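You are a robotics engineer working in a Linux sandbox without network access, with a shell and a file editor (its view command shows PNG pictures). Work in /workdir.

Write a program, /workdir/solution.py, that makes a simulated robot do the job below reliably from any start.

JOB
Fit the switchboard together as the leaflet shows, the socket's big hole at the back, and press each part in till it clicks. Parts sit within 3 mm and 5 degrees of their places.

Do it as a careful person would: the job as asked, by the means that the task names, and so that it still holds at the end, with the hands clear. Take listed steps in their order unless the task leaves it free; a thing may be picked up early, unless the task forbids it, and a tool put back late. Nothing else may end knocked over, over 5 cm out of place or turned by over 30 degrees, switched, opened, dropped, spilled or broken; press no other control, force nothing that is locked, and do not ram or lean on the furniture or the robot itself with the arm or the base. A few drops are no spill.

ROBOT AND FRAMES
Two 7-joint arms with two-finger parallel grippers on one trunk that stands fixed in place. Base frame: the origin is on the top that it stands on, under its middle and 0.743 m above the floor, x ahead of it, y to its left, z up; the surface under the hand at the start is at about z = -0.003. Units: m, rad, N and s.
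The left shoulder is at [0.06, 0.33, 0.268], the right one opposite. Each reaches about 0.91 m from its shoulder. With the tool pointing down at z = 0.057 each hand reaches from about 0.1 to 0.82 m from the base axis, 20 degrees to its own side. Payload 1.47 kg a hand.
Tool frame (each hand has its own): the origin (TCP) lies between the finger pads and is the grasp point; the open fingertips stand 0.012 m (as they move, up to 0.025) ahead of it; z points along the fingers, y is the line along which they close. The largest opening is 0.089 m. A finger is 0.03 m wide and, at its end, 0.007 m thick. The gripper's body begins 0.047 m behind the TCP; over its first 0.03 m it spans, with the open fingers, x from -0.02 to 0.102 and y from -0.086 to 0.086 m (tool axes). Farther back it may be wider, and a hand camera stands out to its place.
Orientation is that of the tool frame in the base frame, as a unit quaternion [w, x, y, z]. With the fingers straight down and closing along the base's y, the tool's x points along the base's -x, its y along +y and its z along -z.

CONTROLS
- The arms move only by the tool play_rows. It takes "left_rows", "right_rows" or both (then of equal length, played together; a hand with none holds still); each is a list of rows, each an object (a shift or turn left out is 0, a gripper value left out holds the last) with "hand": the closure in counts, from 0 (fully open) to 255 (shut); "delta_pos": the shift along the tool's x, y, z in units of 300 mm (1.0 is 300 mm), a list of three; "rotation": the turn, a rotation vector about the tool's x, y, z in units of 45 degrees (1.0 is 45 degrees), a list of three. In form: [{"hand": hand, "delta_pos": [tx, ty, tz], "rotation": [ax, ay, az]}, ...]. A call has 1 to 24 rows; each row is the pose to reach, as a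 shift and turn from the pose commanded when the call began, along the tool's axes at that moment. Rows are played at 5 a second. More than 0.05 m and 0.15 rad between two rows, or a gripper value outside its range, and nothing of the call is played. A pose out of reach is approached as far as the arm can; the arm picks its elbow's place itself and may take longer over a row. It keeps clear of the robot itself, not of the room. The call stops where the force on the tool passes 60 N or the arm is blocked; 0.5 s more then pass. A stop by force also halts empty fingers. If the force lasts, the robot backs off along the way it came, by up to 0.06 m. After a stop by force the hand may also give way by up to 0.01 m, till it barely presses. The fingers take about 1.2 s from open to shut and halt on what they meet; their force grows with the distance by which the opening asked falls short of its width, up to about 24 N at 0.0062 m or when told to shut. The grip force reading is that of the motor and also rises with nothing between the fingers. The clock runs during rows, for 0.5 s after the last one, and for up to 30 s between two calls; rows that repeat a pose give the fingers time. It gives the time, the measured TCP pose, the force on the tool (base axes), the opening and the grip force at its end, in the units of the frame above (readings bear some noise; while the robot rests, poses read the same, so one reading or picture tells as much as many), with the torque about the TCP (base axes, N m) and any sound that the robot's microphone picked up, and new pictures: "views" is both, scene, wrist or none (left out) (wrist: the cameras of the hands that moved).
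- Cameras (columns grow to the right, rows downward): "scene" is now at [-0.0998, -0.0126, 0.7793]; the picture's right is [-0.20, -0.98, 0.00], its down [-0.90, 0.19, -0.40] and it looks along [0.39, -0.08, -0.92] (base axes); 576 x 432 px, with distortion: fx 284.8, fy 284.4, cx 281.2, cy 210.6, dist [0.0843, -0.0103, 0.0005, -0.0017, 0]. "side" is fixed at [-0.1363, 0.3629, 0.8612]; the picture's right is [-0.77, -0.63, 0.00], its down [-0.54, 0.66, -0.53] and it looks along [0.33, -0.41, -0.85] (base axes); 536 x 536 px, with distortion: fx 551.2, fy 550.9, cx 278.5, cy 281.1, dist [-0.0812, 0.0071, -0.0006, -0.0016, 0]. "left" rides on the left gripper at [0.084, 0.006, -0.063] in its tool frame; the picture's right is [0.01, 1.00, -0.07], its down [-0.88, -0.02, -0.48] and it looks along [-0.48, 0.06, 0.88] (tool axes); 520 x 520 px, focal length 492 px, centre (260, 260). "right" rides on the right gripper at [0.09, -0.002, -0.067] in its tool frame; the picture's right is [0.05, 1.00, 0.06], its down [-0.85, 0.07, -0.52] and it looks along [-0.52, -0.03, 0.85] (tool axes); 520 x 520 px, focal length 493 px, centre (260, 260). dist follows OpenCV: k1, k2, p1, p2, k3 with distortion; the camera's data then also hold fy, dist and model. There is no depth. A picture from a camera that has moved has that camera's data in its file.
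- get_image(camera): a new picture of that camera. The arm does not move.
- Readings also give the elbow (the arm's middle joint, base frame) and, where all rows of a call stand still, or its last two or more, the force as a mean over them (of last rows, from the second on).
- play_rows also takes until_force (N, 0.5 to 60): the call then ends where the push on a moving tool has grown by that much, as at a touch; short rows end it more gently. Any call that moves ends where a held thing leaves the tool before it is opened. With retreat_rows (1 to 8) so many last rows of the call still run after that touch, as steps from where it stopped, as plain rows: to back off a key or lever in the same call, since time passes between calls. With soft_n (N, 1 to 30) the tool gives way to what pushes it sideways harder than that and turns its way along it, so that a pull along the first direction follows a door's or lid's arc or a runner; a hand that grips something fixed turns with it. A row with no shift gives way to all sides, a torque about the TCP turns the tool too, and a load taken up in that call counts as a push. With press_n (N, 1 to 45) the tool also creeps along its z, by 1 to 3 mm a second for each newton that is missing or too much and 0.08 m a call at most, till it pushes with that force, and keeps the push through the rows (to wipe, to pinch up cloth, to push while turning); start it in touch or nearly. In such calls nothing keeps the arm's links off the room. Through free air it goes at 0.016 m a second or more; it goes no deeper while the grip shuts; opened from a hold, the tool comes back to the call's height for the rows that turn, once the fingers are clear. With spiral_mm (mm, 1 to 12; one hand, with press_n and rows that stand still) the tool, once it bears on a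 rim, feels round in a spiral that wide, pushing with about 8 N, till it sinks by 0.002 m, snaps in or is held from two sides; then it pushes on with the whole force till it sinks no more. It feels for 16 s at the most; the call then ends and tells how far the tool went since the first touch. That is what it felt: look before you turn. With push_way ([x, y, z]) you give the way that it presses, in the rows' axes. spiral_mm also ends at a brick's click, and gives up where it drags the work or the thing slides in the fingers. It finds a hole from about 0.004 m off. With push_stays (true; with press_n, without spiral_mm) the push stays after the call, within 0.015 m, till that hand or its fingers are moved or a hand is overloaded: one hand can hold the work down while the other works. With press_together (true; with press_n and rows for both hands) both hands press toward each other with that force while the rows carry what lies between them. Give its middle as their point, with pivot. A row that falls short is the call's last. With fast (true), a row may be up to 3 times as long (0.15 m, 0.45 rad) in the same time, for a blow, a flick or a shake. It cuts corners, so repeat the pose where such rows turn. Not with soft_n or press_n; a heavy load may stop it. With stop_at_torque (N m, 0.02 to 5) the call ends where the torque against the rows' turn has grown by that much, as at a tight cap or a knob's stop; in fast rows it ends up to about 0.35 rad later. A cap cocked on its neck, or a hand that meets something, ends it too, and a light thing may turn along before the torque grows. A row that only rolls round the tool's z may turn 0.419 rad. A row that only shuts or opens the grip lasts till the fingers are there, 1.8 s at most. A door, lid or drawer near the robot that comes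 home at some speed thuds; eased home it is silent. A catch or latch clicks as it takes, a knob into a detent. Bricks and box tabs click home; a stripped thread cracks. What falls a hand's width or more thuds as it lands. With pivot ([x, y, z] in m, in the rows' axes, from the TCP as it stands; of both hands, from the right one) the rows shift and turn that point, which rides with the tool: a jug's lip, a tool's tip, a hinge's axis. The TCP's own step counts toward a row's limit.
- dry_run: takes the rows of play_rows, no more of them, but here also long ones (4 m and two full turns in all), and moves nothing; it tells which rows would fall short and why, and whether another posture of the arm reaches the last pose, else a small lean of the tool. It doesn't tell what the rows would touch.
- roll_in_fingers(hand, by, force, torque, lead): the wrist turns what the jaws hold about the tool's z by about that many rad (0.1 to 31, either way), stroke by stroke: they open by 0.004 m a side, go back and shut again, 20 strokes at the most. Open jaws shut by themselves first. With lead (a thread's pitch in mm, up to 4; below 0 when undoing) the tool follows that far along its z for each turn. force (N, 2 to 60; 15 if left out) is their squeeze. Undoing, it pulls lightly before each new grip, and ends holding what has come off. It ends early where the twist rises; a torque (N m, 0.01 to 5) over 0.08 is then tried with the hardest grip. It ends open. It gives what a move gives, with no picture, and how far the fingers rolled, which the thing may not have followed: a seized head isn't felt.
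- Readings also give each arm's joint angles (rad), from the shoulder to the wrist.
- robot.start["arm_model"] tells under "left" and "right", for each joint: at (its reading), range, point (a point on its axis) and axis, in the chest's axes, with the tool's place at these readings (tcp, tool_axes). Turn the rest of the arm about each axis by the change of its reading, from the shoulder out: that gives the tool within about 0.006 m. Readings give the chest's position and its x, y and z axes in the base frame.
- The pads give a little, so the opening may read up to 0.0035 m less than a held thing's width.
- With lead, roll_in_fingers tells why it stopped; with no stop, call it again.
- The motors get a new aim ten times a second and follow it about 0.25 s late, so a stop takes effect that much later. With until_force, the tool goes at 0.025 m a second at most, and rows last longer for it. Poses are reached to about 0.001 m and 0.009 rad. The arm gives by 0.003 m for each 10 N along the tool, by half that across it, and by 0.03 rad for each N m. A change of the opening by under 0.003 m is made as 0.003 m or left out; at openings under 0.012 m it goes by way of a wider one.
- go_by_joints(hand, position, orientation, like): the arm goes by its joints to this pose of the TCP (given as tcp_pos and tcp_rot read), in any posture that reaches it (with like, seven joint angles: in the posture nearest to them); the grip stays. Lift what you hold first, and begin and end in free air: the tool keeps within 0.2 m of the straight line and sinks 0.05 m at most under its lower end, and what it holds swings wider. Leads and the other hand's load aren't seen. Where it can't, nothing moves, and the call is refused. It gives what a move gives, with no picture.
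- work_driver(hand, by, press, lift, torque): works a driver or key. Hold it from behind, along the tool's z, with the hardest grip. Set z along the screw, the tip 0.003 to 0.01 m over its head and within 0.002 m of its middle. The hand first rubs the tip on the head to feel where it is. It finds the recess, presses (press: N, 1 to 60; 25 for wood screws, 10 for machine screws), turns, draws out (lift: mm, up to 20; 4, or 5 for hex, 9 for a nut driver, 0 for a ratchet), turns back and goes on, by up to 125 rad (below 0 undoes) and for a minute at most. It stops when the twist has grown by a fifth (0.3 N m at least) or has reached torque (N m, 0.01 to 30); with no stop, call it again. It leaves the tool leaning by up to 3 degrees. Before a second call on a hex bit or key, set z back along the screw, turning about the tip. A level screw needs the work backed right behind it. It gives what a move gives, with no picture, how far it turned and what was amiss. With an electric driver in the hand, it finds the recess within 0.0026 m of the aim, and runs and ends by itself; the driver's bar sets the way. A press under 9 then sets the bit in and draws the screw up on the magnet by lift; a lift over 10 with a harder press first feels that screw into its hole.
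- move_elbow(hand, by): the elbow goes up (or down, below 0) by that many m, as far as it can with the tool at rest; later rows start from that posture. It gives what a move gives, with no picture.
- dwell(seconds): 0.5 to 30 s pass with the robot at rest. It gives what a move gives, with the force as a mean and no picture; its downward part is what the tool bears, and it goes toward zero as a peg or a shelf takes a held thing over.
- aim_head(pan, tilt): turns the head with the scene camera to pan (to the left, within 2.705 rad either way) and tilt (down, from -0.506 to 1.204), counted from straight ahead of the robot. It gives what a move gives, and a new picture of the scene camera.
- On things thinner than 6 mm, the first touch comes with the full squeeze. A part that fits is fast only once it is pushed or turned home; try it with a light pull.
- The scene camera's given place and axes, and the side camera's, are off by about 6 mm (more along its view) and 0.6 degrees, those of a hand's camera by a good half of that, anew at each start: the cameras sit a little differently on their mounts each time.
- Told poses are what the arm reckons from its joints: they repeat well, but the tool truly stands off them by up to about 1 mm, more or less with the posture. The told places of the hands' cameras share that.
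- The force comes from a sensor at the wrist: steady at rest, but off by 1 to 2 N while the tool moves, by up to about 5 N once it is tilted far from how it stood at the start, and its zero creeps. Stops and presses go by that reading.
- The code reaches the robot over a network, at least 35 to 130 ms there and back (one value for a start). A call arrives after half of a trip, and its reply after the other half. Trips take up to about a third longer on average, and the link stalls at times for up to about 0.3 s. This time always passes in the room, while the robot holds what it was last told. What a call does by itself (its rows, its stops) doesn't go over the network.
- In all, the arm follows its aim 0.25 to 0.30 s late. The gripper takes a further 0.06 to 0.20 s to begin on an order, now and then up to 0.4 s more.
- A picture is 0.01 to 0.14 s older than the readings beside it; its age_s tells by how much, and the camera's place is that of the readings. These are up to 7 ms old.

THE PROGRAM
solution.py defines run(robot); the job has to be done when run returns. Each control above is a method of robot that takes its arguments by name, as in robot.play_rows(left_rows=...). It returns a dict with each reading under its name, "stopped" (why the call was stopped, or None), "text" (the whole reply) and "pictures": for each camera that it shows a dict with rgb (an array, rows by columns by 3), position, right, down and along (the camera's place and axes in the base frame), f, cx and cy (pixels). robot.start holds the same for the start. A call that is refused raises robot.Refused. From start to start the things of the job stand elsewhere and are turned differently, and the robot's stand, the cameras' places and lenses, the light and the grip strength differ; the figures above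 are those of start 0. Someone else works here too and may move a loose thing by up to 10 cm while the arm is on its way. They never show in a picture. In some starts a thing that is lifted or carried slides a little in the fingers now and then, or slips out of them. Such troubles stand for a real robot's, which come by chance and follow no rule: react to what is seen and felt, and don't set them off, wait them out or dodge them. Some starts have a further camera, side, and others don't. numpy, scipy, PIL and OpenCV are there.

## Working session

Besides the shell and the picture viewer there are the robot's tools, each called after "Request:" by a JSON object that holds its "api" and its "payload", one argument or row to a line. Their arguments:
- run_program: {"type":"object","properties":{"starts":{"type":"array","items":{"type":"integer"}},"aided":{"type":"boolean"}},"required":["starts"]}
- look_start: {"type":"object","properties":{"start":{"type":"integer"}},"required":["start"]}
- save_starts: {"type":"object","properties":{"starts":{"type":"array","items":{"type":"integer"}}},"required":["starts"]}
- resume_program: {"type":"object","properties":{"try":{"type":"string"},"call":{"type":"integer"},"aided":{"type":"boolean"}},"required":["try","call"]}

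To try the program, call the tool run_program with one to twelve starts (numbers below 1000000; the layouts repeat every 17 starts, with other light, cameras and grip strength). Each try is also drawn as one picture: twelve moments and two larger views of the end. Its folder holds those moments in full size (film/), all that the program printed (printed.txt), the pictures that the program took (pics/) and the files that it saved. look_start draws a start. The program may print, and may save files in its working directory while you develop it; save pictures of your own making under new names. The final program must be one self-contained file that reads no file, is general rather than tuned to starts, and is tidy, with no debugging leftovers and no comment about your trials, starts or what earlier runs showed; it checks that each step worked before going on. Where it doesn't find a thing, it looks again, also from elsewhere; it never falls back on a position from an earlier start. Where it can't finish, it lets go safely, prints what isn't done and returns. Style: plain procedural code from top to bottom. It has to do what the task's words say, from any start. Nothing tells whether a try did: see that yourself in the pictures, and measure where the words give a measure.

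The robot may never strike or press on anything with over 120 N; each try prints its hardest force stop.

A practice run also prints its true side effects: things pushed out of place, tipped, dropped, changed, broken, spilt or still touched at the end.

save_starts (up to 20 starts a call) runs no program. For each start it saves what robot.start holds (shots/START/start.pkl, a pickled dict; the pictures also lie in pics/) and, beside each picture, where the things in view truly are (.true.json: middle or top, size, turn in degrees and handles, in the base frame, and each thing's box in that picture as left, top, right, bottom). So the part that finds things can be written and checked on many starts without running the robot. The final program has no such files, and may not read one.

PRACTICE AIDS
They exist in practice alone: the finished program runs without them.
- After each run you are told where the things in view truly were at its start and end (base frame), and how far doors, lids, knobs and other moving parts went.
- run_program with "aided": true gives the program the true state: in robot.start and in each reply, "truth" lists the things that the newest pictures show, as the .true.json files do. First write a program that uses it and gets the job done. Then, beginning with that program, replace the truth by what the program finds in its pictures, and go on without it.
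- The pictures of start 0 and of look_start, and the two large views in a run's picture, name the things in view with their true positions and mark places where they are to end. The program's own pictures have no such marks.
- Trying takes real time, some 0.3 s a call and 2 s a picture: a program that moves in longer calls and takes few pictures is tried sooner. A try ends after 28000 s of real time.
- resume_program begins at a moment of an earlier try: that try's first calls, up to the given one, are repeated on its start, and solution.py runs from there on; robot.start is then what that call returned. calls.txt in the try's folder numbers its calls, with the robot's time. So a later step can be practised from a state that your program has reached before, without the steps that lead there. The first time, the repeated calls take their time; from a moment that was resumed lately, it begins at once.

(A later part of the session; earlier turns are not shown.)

```bash
cd /workdir && cat src/c_shapes.py src/d_body.py src/e_motion.py
```

```text
# ---------------------------------------------------------------- shapes
# A shape is made of convex solids; a solid of the stuff "hole" is cut out of the others.

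def loft(rings, stuff, smooth=False):
    """A convex solid through rings of corners that are stacked along z."""
    rings = np.array(rings, float) * MM
    levels, count = rings.shape[:2]
    faces = [np.array([rings[i, k], rings[i, (k + 1) % count], rings[i + 1, (k + 1) % count], rings[i + 1, k]])
             for i in range(levels - 1) for k in range(count)] + [rings[0, ::-1], rings[-1]]
    normals = unit(np.array([np.cross(f[1] - f[0], f[2] - f[1]) for f in faces]))
    edges = []
    for i, k in itertools.product(range(levels), range(count)):
        below = (i - 1) * count + k if i else -2
        above = i * count + k if i < levels - 1 else -1
        edges.append((rings[i, k], rings[i, (k + 1) % count], normals[below], normals[above], 0 < i < levels - 1))
        if i < levels - 1:
            edges.append((rings[i, k], rings[i + 1, k], normals[above], normals[i * count + (k - 1) % count], smooth))
    return {"stuff": stuff, "corners": rings.reshape(-1, 3), "faces": faces, "edges": edges, "normals": normals,
            "offsets": np.array([n @ f[0] for n, f in zip(normals, faces)])}


def oblong(length, width, z, x=0.0, y=0.0):
    return [[x + i * length / 2, y + j * width / 2, z] for i, j in ((-1, -1), (1, -1), (1, 1), (-1, 1))]


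def block(length, width, low, high, stuff, x=0.0, y=0.0):
    return loft([oblong(length, width, z, x, y) for z in (low, high)], stuff)


def drum(levels, stuff, x=0.0, y=0.0):
    angles = np.linspace(0, 2 * np.pi, 24, endpoint=False)
    return loft([[[x + r * np.cos(a), y + r * np.sin(a), z] for a in angles] for r, z in levels], stuff, True)


def shape_of(solids, step=1.5 * MM):
    """Solids with points along their edges."""
    rows = []
    for solid in solids:
        for a, b, first, second, faint in solid["edges"]:
            count = max(1, round(np.linalg.norm(b - a) / step))
            rows += [(a + (b - a) * (k + 0.5) / count, unit(b - a), first, second, faint) for k in range(count)]
    shape = dict(zip(("points", "tangents", "first", "second", "faint"), map(np.array, zip(*rows))))
    shape["solids"] = solids
    shape["corners"] = np.vstack([s["corners"] for s in solids if s["stuff"] != "hole"])
    return shape


def passage(solid, starts, ends):
    """Where each line enters and leaves a solid, as shares of the way from its start to its end."""
    room = solid["offsets"] - starts @ solid["normals"].T
    rate = (ends - starts) @ solid["normals"].T
    rate = np.where(np.abs(rate) < 1e-12, 1e-12, rate)
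    share = room / rate
    return np.where(rate < 0, share, 0).max(1).clip(0, None), np.where(rate > 0, share, 1).min(1).clip(None, 1)


def hidden(solids, points, eye):
    """Which points the solids hide from the eye."""
    share = np.zeros(len(points))
    for solid in solids:
        enter, leave = passage(solid, points, eye)
        share += (leave - enter).clip(0, None) * (-1 if solid["stuff"] == "hole" else 1)
    return share * np.linalg.norm(eye - points, axis=1) > 0.2 * MM


# The parts in mm at their nominal size, each standing on its origin. The board's x runs from the
# wide bay to the dimmer's, so its y points away from the label FRONT, to where the big hole belongs.

PITCH, BOARD_TOP, BAY_FLOOR, CAP_FOOT, CAP_TOP = 23.5, 32.0, 9.7, 20.0, 30.0
BAYS = PITCH * np.array([-2, -0.5, 0.5, 1.5, 2.5])
BAY_BY_BAY = [frame(k * PITCH * MM * X) for k in range(-2, 3)]
SOCKET_HOLES = [(3.6, 0.0, 11.0), (2.6, -9.5, -8.0), (2.6, 9.5, -8.0)]


def module(width, stuff, fittings):
    body = width - 4.3
    rings = [oblong(body - 3, 31.1, 0), oblong(body, 34.1, 3.1), oblong(body, 34.1, CAP_FOOT)]
    return shape_of([block(width, 40, CAP_FOOT, CAP_TOP, stuff), loft(rings, "dark")] + fittings)


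SHAPES = {
    "board": shape_of([block(190, 56, 0, BOARD_TOP, "grey")]
                      + [block(width, 35.1, BAY_FLOOR, BOARD_TOP, "hole", x)
                         for x, width in zip(BAYS, [43.2] + [19.7] * 4)]
                      + [block(140, 4.2, BAY_FLOOR - 1, BAY_FLOOR + 0.05, "copper", y=y) for y in (-9, 9)], 3 * MM),
    "socket": module(46.4, "white", [drum([(r, CAP_TOP - 1), (r, CAP_TOP + 0.05)], "dark", x, y)
                                     for r, x, y in SOCKET_HOLES]),
    "switch": module(22.7, "white", [block(17.1, 33.4, CAP_TOP, 32, "white")]),
    "pilot light": module(22.7, "red", [block(13.9, 24.3, CAP_TOP, 31.5, "red")]),
    "dimmer": module(22.7, "blue", [drum([(3, CAP_TOP), (3, 37.3), (2, 38.5)], "steel")]),
    "cover": shape_of([block(190, 56, 0, 9, "brown"), block(142.6, 41.9, 0, 9, "hole")], 3 * MM),
    "knob": shape_of([drum([(9, 0), (9, 15)], "dark")]),
    "leaflet": shape_of([loft([oblong(420, 192.6, 0), oblong(420, 1, 265.4, y=45)], "paper")], 8 * MM),
}

CAPS = {"socket": "white", "switch": "white", "pilot light": "red", "dimmer": "blue"}

# The tilts at which each part can rest on the table: upright, on its side, on its end, upside down.
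MODULE_RESTS = [0 * Z, -1.444 * Y, 1.398 * X, np.pi * X]
RESTS = {"board": [0 * Z], "cover": [0 * Z], "knob": [0 * Z, -np.pi / 2 * Y],
         "socket": MODULE_RESTS, "switch": MODULE_RESTS, "pilot light": MODULE_RESTS, "dimmer": MODULE_RESTS[:3]}

# The leaflet's steps: each part with its seat in the board's frame.
STEPS = [(kind, np.array([x, 0, BOARD_TOP - CAP_FOOT]))
         for kind, x in zip(("socket", "switch", "switch", "pilot light", "dimmer"), BAYS)]
STEPS += [("cover", BOARD_TOP * Z), ("knob", np.array([BAYS[-1], 0, BOARD_TOP + CAP_TOP - CAP_FOOT]))]


# ---------------------------------------------------------------- what is known of the world

world = {}


def begin(robot):
    start = robot.start
    world.clear()
    world.update(robot=robot, now=dict(start), table=-0.004, scale=1.0, parts=[], walls=[], leaflet=None,
                 room=None, heights=np.full(ROOM_CELLS[:2], TALLEST), views=[], clicks=0, barred=[], bumps=[],
                 random=np.random.default_rng(0), aim={}, mount={}, held=dict.fromkeys(HANDS),
                 fix={camera: np.eye(4) for camera in HANDS + ("scene",)})
    world["size doubt"] = 0.05
    for hand in HANDS:
        world["aim"][hand] = tool_pose(hand)
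        world["mount"][hand] = inverse(tool_pose(hand)) @ told_pose(start["pictures"][hand])


def tool_pose(hand):
    now = world["now"]
    return frame(now[hand + "_tcp_pos"], Rotation.from_quat(np.roll(now[hand + "_tcp_rot"], -1)).as_rotvec())


def told_pose(picture):
    axes = np.c_[picture["right"], picture["down"], picture["along"]]
    return frame(picture["position"], Rotation.from_matrix(axes).as_rotvec())


def posture_now(hand):
    return np.array(world["now"][hand + "_joint angles"])


def gap_now(hand):
    return world["now"][hand + "_finger_gap"]


def push_now(hand):
    return world["now"][hand + "_ft_force"][2]


# ---------------------------------------------------------------- the robot's bulk
# Balls (x, y, z, radius), written in mm in the links' frames.

def beads(*stops, step=40.0):
    """Balls strung along a path."""
    stops = np.array(stops, float)
    runs = [np.linspace(a, b, int(np.linalg.norm(b[:3] - a[:3]) / step) + 1, endpoint=False)
            for a, b in zip(stops, stops[1:])]
    return np.vstack(runs + [stops[-1:]]) * MM


FULL_GAP = 0.0888
FINGER_HALF_WIDTH = 0.015
LINK_BALLS = [
    beads((0, 0, -230, 50), (0, 0, -10, 52), (0, 30, 0, 52)),
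    beads((0, 74, -10, 52), (0, 74, 120, 52), (0, 0, 110, 50), (0, 0, 190, 46)),
    beads((0, 0, -70, 45), (52, 18, 0, 50)),
    beads((0, -50, 0, 48), (-77, -48, 40, 48), (-77, -40, 90, 46), (-77, 0, 75, 48), (-77, 0, 170, 46)),
    beads((0, 0, -150, 44), (0, -48, -95, 40), (0, -48, -5, 42)),
    beads((0, 14, 0, 46), (-76, 8, 0, 48), (-76, 0, 40, 42), (-76, 0, 78, 42)),
]
GRIPPER_BALLS = np.vstack([beads((0, side * 16, -130, 36), (0, side * 24, -70, 30), step=25) for side in (-1, 1)]
                          + [beads((-37, 0, -100, 27)), beads((45, 0, -115, 12), (70, 0, -97, 12), step=20)])
MAST_BALLS = np.vstack([beads((0, 0, 15, 54), (0, 0, 60, 40)), beads((-7, 0, 115, 21), (-165, 0, 720, 21), step=25),
                        beads((-150, 0, 800, 100))])
COLUMN_BALLS = np.vstack([beads((60, side * 330, 38, 50), (60, side * 330, 258, 52)) for side in (-1, 1)])
STAND_BOXES = [(frame([-0.018, 0, 0.1]), np.array([0.094, 0.028, 0.012]))] + [
    (frame([0.05, side * 0.33, 0]), np.array([0.085, 0.07, 0.008])) for side in (-1, 1)]
PARKED = np.array([1.8, -0.3, 0.0, 0.9, 0.0, -0.6, 0.0])
ROOM_CORNER, ROOM_CELL, ROOM_CELLS = np.array([-0.5, -1.15, 0.0]), 0.01, (145, 230, 45)
TALLEST = 0.29


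def tip_reach(gap):
    """How far the fingertips stand ahead of the TCP."""
    return np.interp(gap, [0, 0.02, 0.04, 0.06, 0.075, FULL_GAP], [0.0243, 0.0252, 0.024, 0.021, 0.0172, 0.012])


def hand_balls(hand, gap):
    """The gripper with its camera and knuckles, and apart from them its fingers."""
    half, tip = gap / 2 / MM, tip_reach(gap) / MM
    knuckle = (np.interp(half, [0, 20, 44], [41, 61, 78]), np.interp(half, [0, 20, 44], [-38, -47, -66]))
    bulk = [GRIPPER_BALLS, np.r_[carry(world["mount"][hand], -0.013 * Z), 0.02]]
    fingers = []
    for side in (-1, 1):
        bulk.append(beads((0, side * 45, -80, 10), (0, side * knuckle[0], knuckle[1], 11),
                          (0, side * (half + 11), tip - 46, 13), step=14))
        for x in (-1, 0, 1):
            fingers += [beads((11.5 * x, side * (half + 3.5), tip - 3.5, 4), (9 * x, side * (half + 7), tip - 14, 7),
                              (9 * x, side * (half + 8), tip - 40, 8), step=12)]
    return np.vstack(bulk), np.vstack(fingers)


def placed(poses, balls):
    """Balls carried along by each of the poses."""
    centres = balls[:, :3] @ poses[:, :3, :3].transpose(0, 2, 1) + poses[:, None, :3, 3]
    return np.concatenate([centres, np.broadcast_to(balls[:, 3:], centres.shape[:2] + (1,))], 2)


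def arm_balls(hand, postures):
    return [placed(MIRROR[hand] @ poses, balls) for poses, balls in zip(link_frames(postures), LINK_BALLS)]


def ball_gaps(balls, others):
    a, b = balls[..., :3], others[..., :3]
    squares = (a ** 2).sum(-1)[..., None] + (b ** 2).sum(-1)[..., None, :] - 2 * a @ np.swapaxes(b, -1, -2)
    return (np.sqrt(np.abs(squares)) - balls[..., 3:] - others[..., None, :, 3]).min((1, 2))


def box_gaps(balls, boxes):
    gaps = np.ones(len(balls))
    for pose, half in boxes:
        outside = np.abs((balls[..., :3] - pose[:3, 3]) @ pose[:3, :3]) - half
        gaps = np.minimum(gaps, (np.linalg.norm(outside.clip(0, None), axis=2) - balls[..., 3]).min(1))
    return gaps


def room_gaps(balls):
    """The distance to the walls, the leaflet and whatever else stands about."""
    centres, leaflet = balls[..., :3], world["leaflet"]
    gaps = centres[..., 2] - TALLEST
    if world["room"] is not None:
        cells = np.moveaxis((centres - ROOM_CORNER) / ROOM_CELL, -1, 0)
        gaps = np.maximum(gaps, ndimage.map_coordinates(world["room"], cells, order=1, mode="nearest"))
    for normal, offset in world["walls"]:
        gaps = np.minimum(gaps, offset - centres[..., :2] @ normal)
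    for bump in world["bumps"]:
        gaps = np.minimum(gaps, np.linalg.norm(centres - bump, axis=2) - 0.12)
    if leaflet:
        tent = SHAPES["leaflet"]["solids"][0]
        beyond = carry(inverse(leaflet["pose"]), centres) @ tent["normals"].T - tent["offsets"] * leaflet["scale"]
        gaps = np.minimum(gaps, beyond.max(2) - 0.003)
    return (gaps - balls[..., 3]).min(1)


def size_of(part):
    return part.get("scale", world["scale"])


def part_box(part):
    corners = SHAPES[part["kind"]]["corners"] * size_of(part)
    return part["pose"] @ frame((corners.min(0) + corners.max(0)) / 2), np.ptp(corners, axis=0) / 2


def others_than(parts):
    """The other parts whose places are known and that no hand holds."""
    skipped = [id(part) for part in parts] + [id(held["part"]) for held in world["held"].values() if held]
    return [part for part in world["parts"] if part["pose"] is not None and id(part) not in skipped]


def part_boxes(apart_from=()):
    return [part_box(part) for part in others_than(apart_from)]


def hand_clearance(hand, poses, gap, touching=()):
    """The room to spare round the hand at these tool poses; the fingers may touch the parts named."""
    bulk, fingers = (placed(poses, balls) for balls in hand_balls(hand, gap))
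    from_bulk, from_fingers = (np.min([box_gaps(balls, part_boxes(touching) + STAND_BOXES), room_gaps(balls),
                                       ball_gaps(balls, MAST_BALLS)], axis=0) for balls in (bulk, fingers))
    over_table = (bulk[..., 2] - bulk[..., 3]).min(1) - world["table"]
    return np.min([over_table - 0.006, from_bulk - 0.004, 3 * from_fingers,
                   ball_gaps(bulk, COLUMN_BALLS) - 0.02, ball_gaps(fingers, COLUMN_BALLS) - 0.031], axis=0)


def arm_clearance(hand, postures, gap, other_posture):
    """The room to spare round the arm in these postures, and between the hand and the arms."""
    links, other = arm_balls(hand, postures), [link[0] for link in arm_balls(OTHER[hand], other_posture)]
    bulk, fingers = (placed(tool_poses(hand, postures), balls) for balls in hand_balls(hand, gap))
    moving, outer = np.hstack(links[1:]), np.hstack(links[4:] + [bulk])
    whole = np.hstack([moving, bulk, fingers])
    return np.min([(moving[..., 2] - moving[..., 3]).min(1) - world["table"] - 0.05,
                   room_gaps(np.hstack(links[2:])) - 0.015, box_gaps(moving, STAND_BOXES[:1]) - 0.01,
                   ball_gaps(moving, MAST_BALLS) - 0.01,
                   ball_gaps(whole, np.vstack(other[:2])) - 0.015, ball_gaps(whole, np.vstack(other[2:])) - 0.06,
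                   ball_gaps(outer, np.hstack(links[:2])) - 0.015, ball_gaps(fingers, links[1]) - 0.015,
                   ball_gaps(bulk, np.hstack(links[2:5])) - 0.01], axis=0)


# ---------------------------------------------------------------- moving

def holds(hand):
    held = world["held"][hand]
    return bool(held) and abs(gap_now(hand) - held["grip"]["width"]) < 0.006


def call(control, **arguments):
    """Use one of the robot's controls, and keep up with its readings, the clicks and what the hands carry."""
    reply = getattr(world["robot"], control)(**arguments)
    carrying = [hand for hand in HANDS if holds(hand)]
    world["now"].update(reply)
    world["clicks"] += any(sound in str(reply.get("heard")) for sound in ("snap", "click"))
    for hand in carrying:
        world["held"][hand]["part"]["pose"] = tool_pose(hand) @ world["held"][hand]["in_hand"]
    return reply


def tightness(clearance):
    return np.where(clearance < 0, np.inf, (1 - clearance / 0.025).clip(0, None) ** 2)


def strain(postures):
    """Least for an elbow that stands high, with all joints well inside their ranges."""
    spare = np.minimum(postures - JOINT_LOW, JOINT_HIGH - postures)
    upper = link_frames(postures)[2]
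    return (3 * upper[:, 2, 1] ** 2 + (postures ** 2) @ [0.02, 0.15, 0.15, 0, 0.12, 0, 0.01]
            + ((1 - spare / 0.3).clip(0, None) ** 2).sum(1))


def is_barred(hand, pose):
    """Whether the robot has declined to go to a pose like this one."""
    return any(one == hand and np.less(apart(pose, other), (0.012, 0.15)).all() for one, other in world["barred"])


def reach(hand, poses, gap, touching=()):
    """The cost of passing through these nearby poses, and the best posture for the first; inf if there is none."""
    cost = tightness(hand_clearance(hand, np.array(poses), gap, touching).min())
    if cost == np.inf or any(is_barred(hand, pose) for pose in poses):
        return np.inf, None
    first = postures_for(hand, poses[0])
    order = np.argsort(strain(first))
    first = first[np.r_[order[:20:2], order[20:120:10]]]
    costs, postures = np.full(len(first), cost), first
    for pose in poses:
        options = postures_for(hand, pose)
        if not len(options):
            return np.inf, None
        steps = np.abs(postures[:, None] - options).max(2)
        postures = options[steps.argmin(1)]
        costs += np.where(steps.min(1) < 0.6, 0, np.inf)
        costs += (strain(postures) + tightness(arm_clearance(hand, postures, gap, PARKED))) / len(poses)
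    return costs.min(), first[costs.argmin()]


def travel_clearance(hand, postures):
    poses, gap, held = tool_poses(hand, postures), gap_now(hand), world["held"][hand]
    lowest = hand_balls(hand, gap)[1]
    if held:
        points = carry(held["in_hand"], SHAPES[held["part"]["kind"]]["points"][::8] * world["scale"])
        lowest = np.vstack([lowest, np.c_[points, np.full(len(points), 2 * MM)]])
    lowest = placed(poses, lowest)
    return np.min([hand_clearance(hand, poses, gap), arm_clearance(hand, postures, gap, posture_now(OTHER[hand])),
                   lowest[..., 2].min(1) - world["table"] - 0.035, room_gaps(lowest), ball_gaps(lowest, MAST_BALLS),
                   box_gaps(lowest, part_boxes() + STAND_BOXES)], axis=0)


def leg_is_clear(hand, start, end):
    """Whether the straight way in joint space is free; near its ends it may be as tight as they are."""
    length = np.abs(end - start).max()
    along = np.linspace(0, 1, int(length / 0.04) + 2)
    clearance = travel_clearance(hand, start + along[:, None] * (end - start))
    needed = np.minimum(clearance[0] + 0.02 * length * along, clearance[-1] + 0.02 * length * (1 - along))
    return (clearance >= np.minimum(needed - 0.003, 0.012)).all()


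def waypoints(hand, ends, scatter):
    """Free postures that a way between two postures might pass through."""
    stops = []
    for end in ends:
        for rise in (0.06, 0.13, 0.2, 0.3):
            options = postures_for(hand, shifted(tool_poses(hand, end)[0], rise * Z))
            stops += sorted(options, key=lambda option: np.abs(option - end).sum())[:1]
    for share in (0, 0.5, 1):
        middle = ends[0] + share * (ends[1] - ends[0])
        bearing = heading(link_frames(middle)[4][0, :3, 3] - SHOULDER)
        for lean, bend in ((-0.2, 2.55), (-0.35, 2.45), (-0.45, 2.1), (-0.4, 1.7)):
            stops.append([bearing, lean, 0, bend, 0, np.pi - lean - bend, middle[6]])
    stops = np.array(stops)
    extra = stops[world["random"].integers(len(stops), size=scatter)] + world["random"].normal(0, 0.3, (scatter, 7))
    stops = np.vstack([stops, extra]).clip(JOINT_LOW + 0.1, JOINT_HIGH - 0.1)
    return stops[travel_clearance(hand, stops) > 0.008]


def find_way(hand, goal, scatter):
    """The shortest chain of free legs from the present posture to the goal, or None."""
    ends = np.array([posture_now(hand), goal])
    nodes = np.vstack([ends, waypoints(hand, ends, scatter)])
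    places = tool_poses(hand, nodes)[:, :3, 3]
    lengths = (0.2 + np.abs(nodes[:, None] - nodes).max(2) + 4 * np.linalg.norm(places[:, None] - places, axis=2))
    checked = set()
    for _ in range(150):
        before = dijkstra(lengths, indices=1, return_predecessors=True)[1]
        if before[0] < 0:
            return None
        chain = [0]
        while chain[-1] != 1:
            chain.append(before[chain[-1]])
        for a, b in zip(chain, chain[1:]):
            if (a, b) not in checked and not leg_is_clear(hand, nodes[a], nodes[b]):
                lengths[a, b] = lengths[b, a] = 0
                break
            checked.add((a, b))
        else:
            return nodes[chain]
    return None


def note_bump(hand, path):
    """From now on, keep away from whatever has stopped the tool on this path."""
    place = tool_pose(hand)[:3, 3]
    onward = unit(np.gradient(path, axis=0))[np.linalg.norm(path - place, axis=1).argmin()]
    world["bumps"].append(place + 0.1 * onward)


def go_leg(hand, start, end):
    """Go straight in joint space, in halves where the tool would swing wide or the move is refused."""
    poses = tool_poses(hand, np.linspace(start, end, 15))
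    path, middle = poses[:, :3, 3], (start + end) / 2
    strays = np.linalg.norm(path - np.linspace(path[0], path[-1], 15), axis=1).max() > 0.15
    if not strays and path[:, 2].min() > path[[0, -1], 2].min() - 0.03:
        try:
            reply = call("go_by_joints", hand=hand, position=path[-1].tolist(), like=end.tolist(),
                         orientation=np.roll(Rotation.from_matrix(poses[-1, :3, :3]).as_quat(), 1).tolist())
            world["aim"][hand] = poses[-1]
            if "passed its limit" in (reply["stopped"] or ""):
                note_bump(hand, path)
            return not reply["stopped"] and np.abs(posture_now(hand) - end).max() < 0.35
        except world["robot"].Refused:
            if np.abs(end - start).max() < 0.4:
                return False
    return go_leg(hand, start, middle) and go_leg(hand, middle, end)


def travel(hand, goal):
    """Bring the arm into a posture by a free way; tells whether the tool got there."""
    for scatter in (0, 25, 60):
        way = find_way(hand, goal, scatter)
        if way is not None:
            all(go_leg(hand, a, b) for a, b in zip(way, way[1:]))
            distance, angle = apart(tool_pose(hand), tool_poses(hand, goal)[0])
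            if distance < 0.005 and angle < 0.03:
                return True
    return False


def park(hand):
    """Stand the arm upright over its foot, out of the other one's way."""
    return np.abs(posture_now(hand) - PARKED).max() < 0.5 or travel(hand, PARKED)


def slide(hand, pose, step=0.02, still=0, **options):
    """Move the tool along a straight line."""
    distance, angle = apart(world["aim"][hand], tool_pose(hand))
    start = world["aim"][hand] if push_now(hand) > 10 or (distance < 0.002 and angle < 0.02) else tool_pose(hand)
    distance, angle = apart(start, pose)
    count = min(int(max(distance / step, angle / 0.1)) + 1, 24 - still)
    change = inverse(start) @ pose
    rows = [{"delta_pos": (share * change[:3, 3] / 0.3).tolist(),
             "rotation": (share * turn_of(change) / (np.pi / 4)).tolist()}
            for share in np.minimum(np.arange(1, count + still + 1) / count, 1)]
    reply = call("play_rows", **{hand + "_rows": rows}, **options)
    world["aim"][hand] = tool_pose(hand) if reply["stopped"] else pose
    if "out of reach" in reply["text"] and apart(tool_pose(hand), pose)[0] > 0.004:
        world["barred"].append((hand, pose))
    return reply


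def set_gap(hand, gap):
    closure = int(np.clip(round(255 * (1 - gap / FULL_GAP)), 0, 255))
    return call("play_rows", **{hand + "_rows": [{"hand": closure}] * 2})


def work_at(hand, posture, gap):
    """Bring the arm into a posture with the other one out of its way, and an empty hand to this opening."""
    change = 0 if world["held"][hand] else gap - gap_now(hand)
    if change < -0.002:
        set_gap(hand, gap)
    arrived = park(OTHER[hand]) and travel(hand, posture)
    if not arrived:
        world["barred"].append((hand, tool_poses(hand, posture)[0]))
    elif change > 0.002:
        set_gap(hand, gap)
    return arrived


def approach(options, gap, touching=()):
    """Go to the first pose of the easiest option (hand, poses) and tell which that is; None if none can be reached."""
    rated = []
    for hand, poses in options:
        cost, posture = reach(hand, poses, gap, touching)
        if cost < np.inf:
            swing = np.abs(posture - posture_now(hand)).max() + np.abs(PARKED - posture_now(OTHER[hand])).max()
            rated.append((cost + 0.2 * swing, posture, (hand, poses)))
    for _, posture, option in sorted(rated, key=lambda one: one[0])[:3]:
        if work_at(option[0], posture, gap):
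            return option
    return None


def withdraw(hand, pose):
    """Move the tool away from the work, going on after a stop."""
    return any(not slide(hand, pose, 0.012)["stopped"] for _ in range(3))


def stand_up(hand):
    """Park the arm from where it starts without reaching any farther out, since the walls aren't known yet."""
    withdraw(hand, shifted(tool_pose(hand), max(0.38 - tool_pose(hand)[2, 3], 0) * Z))
    start = posture_now(hand)
    stops = start * [1, 0.3, 1, 0, 0, 0, 1] + [[0, 0, 0, 0.7, 0, wrist, 0] for wrist in (1.7, -0.6)]
    before, after = (heading(pose[:3, 3] - SHOULDER) for pose in link_frames([start, stops[0]])[-1])
    stops[:, 0] += before - after
    for stop in stops:
        travel(hand, stop)
    park(hand)


def lower(hand, pose, force=5, step=0.003):
    """Go slowly to a pose, or till that force is met; tells how far above the pose the tool ends."""
    slide(hand, pose, step, until_force=force)
    return tool_pose(hand)[2, 3] - pose[2, 3]


def bear_down(hand, pose, force):
    """Push straight down with that force, keeping over a pose; tells how far above the pose the tool ends.

    Under such a load the arm gives upward and away from its shoulder, so the aim leads the other way."""
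    place = tool_pose(hand)[:3, 3]
    out, astray = (place - [carry(MIRROR[hand], SHOULDER), pose[:3, 3]]) * [1, 1, 0]
    give = MM * (0.32 * unit(out) + (0.3 + 1.3 * out @ out) * Z)
    slide(hand, shifted(world["aim"][hand], (push_now(hand) - force) * give - astray), 1.5 * MM, still=2)
    return tool_pose(hand)[2, 3] - pose[2, 3]
```

```bash
cd /workdir && cat src/j_survey.py; cat dev.py dbg.py an.sh st.sh lg.sh
```

```text
# ---------------------------------------------------------------- looking about

COMPASS = np.arange(12) * np.pi / 6
LOOK_LEANS = (0.5, 0.15, 0.85, -0.2)

# How far a part may be off: along and about three axes, and in size.
ON_TABLE = [0.004, 0.004, 0.0003, 0, 0, 0.05, 0]
IN_HAND = [0.003, 0.0004, 0.003, 0.01, 0.1, 0.01, 0]
KNOB_IN_HAND = [0.0001, 0.0004, 0.003, 0.01, 0.02, 0, 0]
IN_SEAT = [0.001, 0.001, 0.006, 0.03, 0.08, 0.01, 0]
ASKEW = [0.003, 0.003, 0.003, 0.13, 0.13, 0.13, 0]


def take_view(hand):
    call("dwell", seconds=0.5)
    return view_of(hand, call("get_image", camera=hand)["pictures"][hand])


def overview():
    """The head's pictures of the whole table, with the arms out of the way."""
    for hand in HANDS:
        park(hand)
    return [view_of("scene", call("aim_head", pan=pan, tilt=1.1)["pictures"]["scene"]) for pan in (-1.2, 1.2, 0)]


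def in_plain_sight(target, eye):
    """Whether the line of sight passes clear of the robot's stand and the leaflet."""
    line = np.c_[np.linspace(target, eye, 30), np.linspace(0.02, 0, 30)][None, 2:]
    fixed = np.vstack([MAST_BALLS] + [arm_balls(hand, PARKED)[0][0] for hand in HANDS])
    return (min(ball_gaps(line, fixed), box_gaps(line, STAND_BOXES[:1])) > 0
            and not (world["leaflet"] and covered([world["leaflet"]], line[0, :1, :3], eye)[0]))


def look(target, distance, leans=LOOK_LEANS, hands=HANDS, yaws=COMPASS):
    """A hand camera's picture of a point, from that far if there is room; None if it can't be had."""
    for farther, lean in itertools.product((0, 0.07, 0.16, 0.25), leans):
        options = []
        for hand, yaw in itertools.product(hands, yaws):
            camera = tool_down((0, 0, 0), yaw, lean) @ world["mount"][hand]
            eye = target - (distance + farther) * camera[:3, 2]
            if in_plain_sight(target, eye):
                options.append((hand, [tool_down(eye - camera[:3, 3], yaw, lean)]))
        chosen = approach(options, FULL_GAP)
        if chosen:
            return take_view(chosen[0])
    return None


def missing():
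    return [part for part in world["parts"] if part["pose"] is None]


def forget(part):
    if part["pose"] is not None:
        part.update(last=foot_of(part), top=part["pose"][:3, 2], pose=None)


def track(view, parts, doubt, axes=np.eye(3), others=(), enough=0.55):
    """Follow parts in a new picture; tells whether they are about where they were thought to be."""
    seen, match, others = parts, 0, others_than(parts) + list(others)
    for _ in range(4):
        again, better = fit([view], seen, doubt, others, axes, 4)
        if better < match + 0.01:
            break
        seen, match = again, better
    if parts[0]["kind"] == "cover":  # Its long edges match even where it has slid lengthwise.
        again, better = best_fit(view, seen, [frame(k * 4 * MM * X) for k in range(-4, 5)], doubt, others, axes)
        if better > match + 0.05:
            seen, match = again, better
    if match > enough:
        for part, copy in zip(parts, seen):
            part["pose"] = copy["pose"]
    return match > enough


def follow_board(view, held=()):
    """Follow the board with all that it bears; tells whether it has stayed about where it was."""
    before = world["board"]["pose"]
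    return track(view, assembly(), ON_TABLE, np.eye(3), held, 0.5) and apart(before, world["board"]["pose"])[0] < 0.007


def lose_moved(view, parts):
    """Forget the places of the parts that the picture ought to show and doesn't, and tell which they are."""
    gone = [part for part in parts if sight(view, corners_of(part))[1].all() and not track(view, [part], ON_TABLE)]
    for part in gone:
        forget(part)
    return gone


def end_for_end(part):
    return part["pose"] @ frame(2 * part_box(part)[1] * Z, np.pi * Y)


def note_pose(part, pose):
    """Note where a part is seen. Where its outline doesn't show which side is up, that is taken to be as before."""
    part["pose"] = pose
    if part["kind"] in ("cover", "knob") and pose[:3, 2] @ part.get("top", Z) < 0:
        part["pose"] = end_for_end(part)


def taker_of(seen):
    """The missing part that a sighting may be of; None if there is none, or another part is known to lie there."""
    vacant = box_gaps(np.r_[part_box(seen)[0][:3, 3], 0.006][None, None], part_boxes()) > 0
    return next((part for part in missing() if vacant and part["kind"] == seen["kind"]), None)


def adopt(wanted, sightings):
    """Share out the best sightings among the wanted parts, no two in one place."""
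    for part in wanted:
        part["pose"] = None
    for _, seen in sorted(sightings, key=lambda one: -one[0]):
        if taker_of(seen):
            note_pose(taker_of(seen), seen["pose"])


def promise_of(ground, hints):
    """How likely a missing part is to lie at each point of the table."""
    places = [(0.01, 0.3 * X)] + [(0.03, foot_of(part)) for part in others_than([])]
    for part in missing():
        places += hints.get(part["kind"], []) + ([(1, part["last"])] if "last" in part else [])
    spans = np.linalg.norm(ground[:, :, None] - [place for _, place in places], axis=3)
    promise = ((np.exp(-spans / 0.04) + 0.1 * np.exp(-spans / 0.15)) * [weight for weight, _ in places]).max(2)
    if world["board"]["pose"] is not None:
        promise *= np.exp(-(np.linalg.norm(ground - foot_of(world["board"]), axis=2) / 0.35) ** 2)
    for normal, offset in world["walls"]:
        promise[ground[..., :2] @ normal > offset] = 0
    return promise


def chance_left(view, ground):
    """For each point of the table, the chance that a part there has gone unnoticed in the picture."""
    return np.where(ndimage.binary_erosion(sight(view, ground)[1], iterations=2), 0.05, 1)


def search(hints, distance, looks, earlier_views=()):
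    """Look the table over till no part is missing: at what was just glimpsed, or else at the likeliest place."""
    ground, wanted, sightings, found = ground_points(0.02), missing(), [], []
    unseen = np.prod([1.0 - by_the_robot(ground)] + [chance_left(view, ground) for view in earlier_views], axis=0)
    for _ in range(looks):
        if not missing():
            break
        worth = unseen * ndimage.gaussian_filter(unseen * promise_of(ground, hints), 4)
        for _, seen in found:
            if taker_of(seen):
                worth = -np.linalg.norm(ground - foot_of(seen), axis=2)
        cell = np.unravel_index(worth.argmax(), worth.shape)
        leans = LOOK_LEANS if unseen[cell] == 1 else world["random"].permutation(LOOK_LEANS)
        view, found = look(ground[cell], distance, leans), []
        unseen[np.linalg.norm(ground - ground[cell], axis=2) < 0.05] *= 0.3
        if view:
            unseen *= chance_left(view, ground)
            world["views"].append(view)
            wanted += lose_moved(view, others_than(wanted + assembly()))
            for kind in dict.fromkeys(part["kind"] for part in wanted):
                fresh = detect(view, kind)
                found += fresh
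                sightings += [(merit, seen) for merit, seen in fresh if share_shown(view, seen) > 0.88]
                sizes = [seen["scale"] for _, seen in sightings if seen["kind"] == "board"]
                if sizes:
                    world["scale"], world["size doubt"] = sizes[0], 0.01
            adopt(wanted, sightings)
    return not missing()


def hints_in(views):
    """For each missing kind, the places where the head's pictures show something like it, each with a weight."""
    return {kind: [(score ** 4, foot_of({"kind": kind, "pose": pose}))
                   for tilt in RESTS[kind][:2] for score, pose in guesses(views, kind, tilt, 3)]
            for kind in dict.fromkeys(part["kind"] for part in missing())}


def find_missing():
    """Look for the parts whose places are in doubt, first where they were last and then everywhere."""
    before = len(world["views"])
    if not (search({}, 0.3, 4 + len(missing())) or all([find_askew(part) for part in missing()])):
        search(hints_in(overview()), 0.4, 24, world["views"][before:])
    map_room(world["views"][before:])


def find_board():
    """Make sure of the board's place, also if it has been moved, and give the picture that shows it, or None."""
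    slides, doubt = BAY_BY_BAY * 3, np.multiply(ON_TABLE, 2)
    for view in filter(None, (look(foot_of(world["board"]), distance) for distance in (0.3, 0.4, 0.55))):
        seen, match = best_fit(view, assembly(), slides, doubt)
        if match < 0.65:
            jumps = [frame([x, y, 0], yaw * Z) for x, y, yaw in world["random"].normal(0, [0.05, 0.05, 0.3], (400, 3))]
            seen, match = best_fit(view, best_fit(view, assembly(), slides + jumps, doubt)[0], slides, doubt)
        if match > 0.5:
            for part, copy in zip(assembly(), seen):
                part["pose"] = copy["pose"]
            follow_board(view)
            return view
    return None


def is_over_seat(part):
    x, y, z = carry(inverse(seat_of(part)), part["pose"][:3, 3])
    return max(abs(x), abs(y)) < 0.004 and -0.012 < z < 0.018


def look_in_seat(view, part):
    """Note a missing part as standing in its seat if the picture shows it there."""
    starts = [dict(part, pose=seat_of(part) @ frame(height * MM * Z, yaw * Z))
              for height in (1, 7, 13) for yaw in (0, np.pi)]
    axes = world["board"]["pose"][:3, :3]
    fits = (fit([view], [start], np.multiply(IN_SEAT, 1.5), assembly(), axes) for start in starts)
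    inside = [(seen, match) for (seen,), match in fits if is_over_seat(seen)]
    seen, match = max(inside, key=lambda one: one[1], default=(starts[0], 0))
    stuff, pixels = SHAPES[part["kind"]]["solids"][0]["stuff"], cap_pixels(view, seen)
    if match > 0.62 and len(pixels) and lookup(likeness(view, stuff), pixels).mean() > 0.35:
        part["pose"] = seen["pose"]


# ---------------------------------------------------------------- finding a part that lies askew

def odd_edges(view):
    """The pixels that show an edge which no known thing accounts for."""
    parts, eye = others_than([]), camera_pose(view)[:3, 3]
    image = (np.sqrt(view["shades"]) * 170).clip(0, 255).astype(np.uint8)
    odd = (cv2.Canny(image, 14, 30, L2gradient=True) > 0) & ndimage.binary_erosion(view["robot"] > 8, iterations=5)
    pixels, across = np.argwhere(odd)[:, ::-1], unit(np.dstack(np.gradient(image.mean(2))[::-1])[odd])
    points = np.vstack([outline_of(part) for part in parts])
    tangents = np.vstack([SHAPES[part["kind"]]["tangents"] @ part["pose"][:3, :3].T for part in parts])
    known, ahead = project(view, np.array([points, points + MM * tangents])[:, ~covered(parts, points, eye)])[0]
    on_part = ((cdist(pixels, known) < 4.5) & (np.abs(across @ unit(ahead - known).T) < 0.2)).any(1)
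    rays = far_points(view, pixels) - eye
    shares = (world["table"] - eye[2]) / np.minimum(rays[:, 2:], -0.1) * np.linspace(0.5, 1, 20)
    odd[odd] = ~on_part & (room_gaps(np.insert(eye + shares[..., None] * rays[:, None], 3, 0.005, axis=2)) > 0)
    return odd & (share_of(odd, 7) > 0.09)


def scattered(count, shift, turn):
    """Poses strewn about the identity."""
    poses, random = np.tile(np.eye(4), (count, 1, 1)), world["random"]
    poses[:, :3, :3] = Rotation.from_rotvec(random.normal(0, turn, (count, 3))).as_matrix()
    poses[:, :3, 3] = random.normal(0, shift, (count, 3))
    return poses


def askew_guesses(views, kind, place):
    """Poses near a place, with any tilt, in which a part's edges pass close to the pictures' odd edges."""
    random, shape = world["random"], SHAPES[kind]
    middle, half = part_box({"kind": kind, "pose": np.eye(4)})
    some = random.choice(np.flatnonzero(~shape["faint"]), 100)
    points = np.insert(carry(inverse(middle), shape["points"][some] * world["scale"]), 3, 0, axis=1)
    misses = [ndimage.distance_transform_edt(~odd_edges(view)) for view in views]

    def merit(poses, width):
        total = 0
        for view, miss in zip(views, misses):
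            eye = np.einsum("nij,ni->nj", poses[:, :3, :3], camera_pose(view)[:3, 3] - poses[:, :3, 3])
            facing = np.maximum(eye @ shape["first"][some].T, eye @ shape["second"][some].T) > 0
            off = lookup(miss, project(view, placed(poses, points)[..., :3])[0])
            total += (facing / (1 + (off / width) ** 2)).sum(1) / facing.sum(1)
        return total

    poses = scattered(20000, [0.07, 0.07, 0.015], 2)
    poses[:, :3, 3] += [place[0], place[1], world["table"] + 0.025]
    for width, count in ((16, 3000), (9, 1500), (5, 600), (3, 200), (2, 40)):
        merits = merit(poses, width)
        best = np.argsort(-merits)[:count]
        poses, merits = poses[best], merits[best]
        for _ in range(30):
            trials = poses @ scattered(count, 0.4 * MM * width, 0.4 * MM * width / np.sqrt(half @ half - half ** 2))
            tried = merit(trials, width)
            poses[tried > merits], merits = trials[tried > merits], np.maximum(tried, merits)
    return list(poses)


def fit_askew(views, kind, place):
    """The match and the pose of the best fit of a part that may lie anyhow near a place."""
    others, middle = others_than([]), part_box({"kind": kind, "pose": np.eye(4)})[0]
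    quarter_turns = [frame(turn=turn) for turn in Rotation.create_group("O").as_rotvec()]

    def fit_at(centre):
        guess = {"kind": kind, "pose": centre @ inverse(middle)}
        (seen,), match = fit(views, [guess], ASKEW, others, centre[:3, :3], 1)
        outline = outline_of(seen)
        buried = covered(others, outline, outline + MM * Z) | (outline[:, 2] < world["table"] - 0.003)
        return match - buried.mean(), seen["pose"] @ middle

    found, hints = [], []
    for _ in range(5):
        found = sorted(found + [fit_at(centre) for centre in hints + askew_guesses(views, kind, place)],
                       key=lambda one: -one[0])[:10]
        hints = [centre for _, centre in found] + [found[0][1] @ turn for turn in quarter_turns]
        if found[0][0] > 0.85:
            break
    return found[0][0], found[0][1] @ inverse(middle)


def find_askew(part):
    """Look from all round for a part that may have come to rest on or against something; tells whether it is found."""
    for place in [part["last"]] + [foot_of(other) for other in others_than([]) if other["kind"] in ("board", "cover")]:
        looks = [look(place, 0.3, (0, -0.25, 0.2), HANDS, yaws) for yaws in np.split(COMPASS, 4)] + [look(place, 0.3)]
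        views = list(filter(None, looks))
        match, pose = fit_askew(views, part["kind"], place) if views else (0, None)
        if match > 0.68:
            note_pose(part, pose)
            return True
    return False


# ---------------------------------------------------------------- the first survey

def close_views():
    """Close pictures from several sides with each hand: of the board, or else of a part that the hand can get to."""
    views = []
    for hand in sorted(HANDS, key=lambda hand: -np.abs(posture_now(hand) - PARKED).max()):
        for yaws, leans in zip(np.split(COMPASS, 3), [(0, 0.25, 0.6), (0.9, 0.6, 0.1), (0, 0.25, 0.6)]):
            looks = (look(part_box(part)[0][:3, 3], 0.22, leans, [hand], yaws) for part in others_than([]))
            views += itertools.islice(filter(None, looks), 1)
    return views


def true_up():
    """Calibrate on close pictures. If they disagree, as when a thing is moved meanwhile, begin afresh."""
    for attempt in range(3):
        if attempt:
            world.update(views=[], fix={camera: np.eye(4) for camera in world["fix"]})
            find_board()
            doubt_all()
            find_missing()
        views = close_views()
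        if all(calibrate(views + world["views"])[:len(views)]):
            return


def survey():
    """Find the parts and what stands round them; tells whether all were found."""
    world["board"] = {"kind": "board", "pose": None}
    world["parts"] = [world["board"]] + [{"kind": kind, "pose": None, "seat": seat} for kind, seat in STEPS]
    for hand in HANDS:
        stand_up(hand)
    scenes = overview()
    world["walls"] = find_walls(scenes)
    if not search(hints_in(scenes), 0.45, 16):
        for part in world["parts"]:
            forget(part)
        if not search(hints_in(scenes), 0.3, 30):
            return False
    calibrate(world["views"])
    leaflet = find_leaflet(scenes + world["views"])
    if leaflet:
        world["views"] += filter(None, [look((foot_of(leaflet) + foot_of(world["board"])) / 2, 0.55)])
        world["leaflet"] = find_leaflet(scenes + world["views"])
    map_room(scenes + world["views"])
    true_up()
    return True


import pickle,json,glob,time,sys
exec(''.join(open(f).read() for f in sorted(glob.glob('/workdir/src/*.py'))))
from sheet import sheet
from truth import things
np.set_printoptions(precision=4,suppress=True,linewidth=170)
def loadpic(f):
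    d=json.load(open(f[:-4]+'.json')); d['rgb']=cv2.imread(f)[...,::-1].copy(); return d
exec(open('/workdir/exp_truth.py').read())
class Fake: pass
def load_run(run):
    s=int(run.split('start')[1]); r=Fake(); r.start=pickle.load(open(f'/workdir/shots/{s}/start.pkl','rb')); begin(r)
    V=[]
    for l in pickle.load(open(f'/workdir/runs/{run}/log.pkl','rb')):
        world['now']=l[2]; v=view_of(l[0],l[1]); v['rgb']=l[1]['rgb']; v['log_']=l; V.append(v)
    return s,V
RUNS=['007_start%d'%k for k in (1,2,3,4,5,6,7,8,9,10,12,16)]+['006_start13']
def crop(v,parts,text='',size=200,others=(),pad=12):
    e=edges_in(v,parts,list(others),2); uv=project(v,e[0] if e else corners_of(parts[0]))[0]; w=np.ptp(uv,axis=0).max()+2*pad; lo=(uv.min(0)+uv.max(0))/2-w/2; z=size/w
    I=cv2.warpAffine(np.uint8((v['shades']*170).clip(0,255)),np.array([[z,0,-lo[0]*z],[0,z,-lo[1]*z]]),(size,size),flags=cv2.INTER_CUBIC)
    for a in (uv-lo)*z: I[int(a[1]+.5),int(a[0]+.5)]=(255,255,0)
    cv2.putText(I,text,(2,12),0,.42,(0,255,0),1); return I
class Log:
    def __init__(s,run):
        run=glob.glob(f'/workdir/runs/*{run}')[-1]; s.d=pickle.load(open(run+'/log.pkl','rb'))
        r=Fake(); r.start=pickle.load(open('/workdir/shots/0/start.pkl','rb')); begin(r)
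    def view(s,n):
        c,p,now,w=s.d['log'][n]; world.update(pickle.loads(w)); world['now']=now
        p=dict(p,rgb=cv2.imdecode(p['rgb'],1)); v=view_of(c,p); v['rgb']=p['rgb']; return v
    def room(s):
        world['heights']=s.d['heights']; map_room([])
    def show(s,n,marks=True):
        v=s.view(n); I=np.uint8((v['rgb']*(170/np.percentile(v['rgb'],85))).clip(0,255)); T=[t for t in s.d['tracks'] or [] if t[0]==n]
        for k,(_,P,m) in enumerate(T if marks else []):
            e=edges_in(v,P,[p for t in T if t[1][0]['kind']!=P[0]['kind'] for p in t[1]],2)
            if e:
                for a in project(v,e[0])[0]: cv2.circle(I,(int(a[0]+.5),int(a[1]+.5)),1,[(255,255,0),(0,255,0),(255,0,255)][k%3],-1)
        cv2.putText(I,str(n),(4,20),0,.7,(255,255,0),2); return I
def why(part,top=5):
    out=[]
    for pose in alike(part['kind'],part['pose']):
        for g in grips_for(part['kind']):
            if lean_cost(part,pose,g,False)==np.inf: continue
            T=pose@g['tool']; h=g['hand']; gap=g['opening']; rows=[]
            for P in working_poses(T):
                bulk,fing=(placed(P[None],b) for b in hand_balls(h,gap)); whole=np.concatenate([bulk,fing],1); Q=postures_for(h,P)
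                rows.append([box_gaps(bulk,part_boxes([part]))[0]-.004,box_gaps(fing,part_boxes([part]))[0],box_gaps(whole,STAND_BOXES)[0]-.005,ball_gaps(whole,MAST_BALLS)[0]-.005,room_gaps(whole)[0]-.005,arm_clearance(h,Q,gap,PARKED).max() if len(Q) else -1])
            rows=np.array(rows); out.append((rows.min(),h,round(g['width']*1000),round(np.degrees(np.arctan2(T[2,0],-T[2,2]))),round(np.degrees(heading(T[:,0]))),(rows*1000).round().clip(-99,99).astype(int).tolist()))
    for o in sorted(out,key=lambda o:-o[0])[:top]: print('   ',*o[1:])


# ======== debugging wrappers (development only)
import pickle, time, traceback, os
np.set_printoptions(precision=4, suppress=True, linewidth=200)
DBG = dict(n=0, depth=0, pics=0, log=[], f=None, calls=0)
def L(*a):
    if DBG['f'] is None: DBG['f'] = open('log.txt', 'w')
    print('[%d %.0f]' % (DBG['calls'], world['now'].get('time', 0)) + '  ' * DBG['depth'], *a, file=DBG['f'], flush=True)
def _short(x):
    if isinstance(x, dict):
        if 'kind' in x: return x['kind']
        if 'grip' in x and 'seats' in x:
            ln = lambda T: round(np.degrees(np.arctan2((T @ x['grip']['tool'])[2, 0], -(T @ x['grip']['tool'])[2, 2])))
            return 'move(%s n%d w%.0f lean %d/%d to %s)' % (x['grip']['hand'], 2 - x['seats'], x['grip']['width'] * 1000, ln(x['from']), ln(x['to']), x['to'][:2, 3].round(3))
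        if 'camera' in x: return 'view%d' % x.get('n', -1)
        return '{}'
    if isinstance(x, np.ndarray): return str(x[:3, 3].round(4)) if x.shape == (4, 4) else str(x.round(3)) if x.size < 8 else 'arr'
    if isinstance(x, (list, tuple)): return '[%d]' % len(x)
    if isinstance(x, float): return '%.4f' % x
    return str(x)
def _wrap(name, enter=True, only_false=False):
    f = globals().get(name)
    if f is None: return
    def g(*a, **k):
        text = name + '(' + ', '.join(map(_short, a[:4])) + ')'
        if enter: L(text); DBG['depth'] += 1
        try: r = f(*a, **k)
        finally: DBG['depth'] -= enter
        if not only_false or r is None or (not isinstance(r, np.ndarray) and not r): L((name if enter else text), '->', _short(r))
        return r
    globals()[name] = g
_call = call
def call(control, **a):
    DBG['calls'] += 1
    try: r = _call(control, **a)
    except world['robot'].Refused as e:
        L('REFUSED', control, str(e)[:200]); raise
    h = a.get('hand') or ('left' if 'left_rows' in a else 'right')
    if r.get('stopped') or r.get('heard') or 'press_n' in a:
        L('!', control, {k: v for k, v in a.items() if k in ('press_n', 'until_force', 'spiral_mm')}, (r.get('stopped') or '')[:150 if 'spiral_mm' in a else 50], r.get('heard', ''), r[h + '_tcp_pos'], r[h + '_ft_force'], r[h + '_finger_gap'], (r['stopped'] or '')[50:130] if a.get('until_force', 0) > 20 else '')
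    if 'out of reach' in r.get('text', ''): L('SHORT', r['text'][r['text'].index('out of reach'):][48:130].split('\n')[0])
    if r.get('truth'): DBG['truth'] = r['truth']
    return r
_view_of = view_of
def view_of(c, p):
    v = _view_of(c, p); v['n'] = len(DBG['log'])
    q = dict(p, rgb=cv2.imencode('.png', p['rgb'])[1])
    DBG['log'].append((c, q, {k: x for k, x in world['now'].items() if k not in ('pictures', 'text')},
                       pickle.dumps({k: world.get(k) for k in ('table', 'scale', 'parts', 'board', 'fix', 'held', 'walls', 'leaflet', 'mount', 'size doubt')})))
    return v
_fit = fit
def fit(*a, **k):
    r = _fit(*a, **k); DBG.setdefault('fits', []).append(r); del DBG['fits'][:-20]; return r
_track = track
def track(view, parts, doubt, *a, **k):
    before = parts[0]['pose'].copy()
    r = _track(view, parts, doubt, *a, **k); seen, m = next((f for f in DBG['fits'] if f[0][0]['pose'] is parts[0]['pose']), DBG['fits'][-1])
    axes = a[0] if a else np.eye(3)
    L('track v%d' % view['n'], parts[0]['kind'], len(parts), 'm%.2f' % m, 'mm', ((seen[0]['pose'][:3, 3] - before[:3, 3]) @ axes * 1000).round(1), 'deg', np.degrees(turn_of(seen[0]['pose'] @ inverse(before)) @ axes).round(1), '' if r else 'FAIL')
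    DBG.setdefault('tracks', []).append((view['n'], [dict(kind=p['kind'], pose=p['pose']) for p in seen], m))
    return r
_calibrate = calibrate
def calibrate(views):
    r = _calibrate(views); L('calibrate', len(views), ''.join('+' if a else '-' for a in r), 'table %.4f scale %.4f' % (world['table'], world['scale']), *[(world['fix'][h][:3, 3] * 1000).round(1) for h in HANDS]); return r
_adopt = adopt
def adopt(w, s):
    _adopt(w, s); L('adopt', *['%s:%s' % (p['kind'][:3], None if p['pose'] is None else '%s/%.2f/%d' % (foot_of(p)[:2].round(3), max((m for m, q in s if q['pose'] is p['pose']), default=0), np.degrees(np.arccos(p['pose'][2, 2].clip(-1, 1))))) for p in w])
_fit_askew = fit_askew
def fit_askew(views, kind, place):
    m, pose = _fit_askew(views, kind, place); L('stray_cloud', len(views), '%.2f' % m, pose[:3, 3].round(3), 'tilt %d' % np.degrees(np.arccos(pose[2, 2].clip(-1, 1))))
    DBG.setdefault('clouds', []).append((len(DBG['log']), place, pose)); return m, pose
_bear_down = bear_down
def bear_down(hand, pose, force):
    c = world['clicks']; h = _bear_down(hand, pose, force); B = world['board']['pose'][:3, :3]; r = world['now']
    L('bear %.0f' % force, ((tool_pose(hand) - pose)[:3, 3] @ B * 1000).round(1), 'F', (np.array(r[hand + '_ft_force']) @ B).round(0), 'gap %.1f' % (gap_now(hand) * 1000), '*' * (world['clicks'] - c), ' '.join((r['stopped'] or '').split()[6:17]))
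    return h
_survey = survey
def survey():
    r = _survey()
    if r: call('aim_head', pan=float(heading(foot_of(world['board']) + 0.1 * X)), tilt=1.1)
    return r
for _n in ('survey', 'search', 'true_up', 'fit_part', 'pick_up', 'set_down', 'insert', 'press_home', 'drag', 'find_board', 'look_in_seat', 'fish_out', 'find_askew'): _wrap(_n)
for _n in ('look', 'next_move', 'lower', 'height_in_seat', 'push_in', 'feel_in'): _wrap(_n, False)
for _n in ('travel', 'withdraw', 'carry_over', 'is_right_way_round', 'follow_board', 'work_at'): _wrap(_n, False, True)
_run = run
def run(robot):
    t = time.time()
    try: _run(robot)
    except Exception: L(traceback.format_exc()); print("CRASH", traceback.format_exc()[-100:])
    L('real %.0f cpu %.0f' % (time.time() - t, time.process_time()))
    pickle.dump(dict(log=DBG['log'], tracks=DBG.get('tracks'), clouds=DBG.get('clouds'), heights=world['heights']), open('log.pkl', 'wb'))
#!/bin/bash
# an.sh NNN : anomalies per try
for d in runs/$1_start*; do echo "== $d $(tail -1 $d/log.txt) refused $(grep -c REFUSED $d/log.txt)"; grep "insert -> F\|press_home -> F\|pick_up -> F\|set_down -> F\|drag(\|SHORT\|held thing\|its limit\|Traceback\|follow_board\|work_at\|blocked\|thud" $d/log.txt | sed 's/  */ /g; s/play_rows//; s/stopped in row//; s/until_force/uf/; s/(.*-> False/ F/; s/-> False/F/' | cut -c1-${2:-60} | head -${3:-14} | tr '\n' ';'; echo; done
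for d in runs/$1_start*; do echo == $d $(tail -1 $d/printed.txt | cut -c1-50); grep "TOSS\|stray_cloud\|fish_out ->\|Error\|fit_part(\|insert ->\|press_home -> F\|drag ->\|find_askew(\|pick_up -> F\|set_down ->\|find_board -> N" $d/log.txt | grep "^\[\|Error" | sed 's/  */ /g; s/^\[\([0-9]*\) [0-9]*\]/\1/; s/fit_part/#/; s/ -> /:/; s/True/T/; s/False/F/; s/stray_cloud/askew/; s/TOSS.*/TOSS/' | tr '\n' ';' | cut -c1-${2:-900}; echo; done
#!/bin/bash
# lg.sh run first_call last_call
awk -v a=$2 -v b=$3 '{n=substr($1,2)+0} n>=a && n<=b' runs/$1/log.txt | grep -v "search\|fit_part ->\|look(.*view\|pick_up(\|-> True" | sed 's/stopped in row \([0-9]*\) ([a-z]* hand):/r\1/; s/play_rows //; s/the force on the to*/F/; s/  */ /g; s/until_force/uf/' | cut -c1-${4:-150}
```

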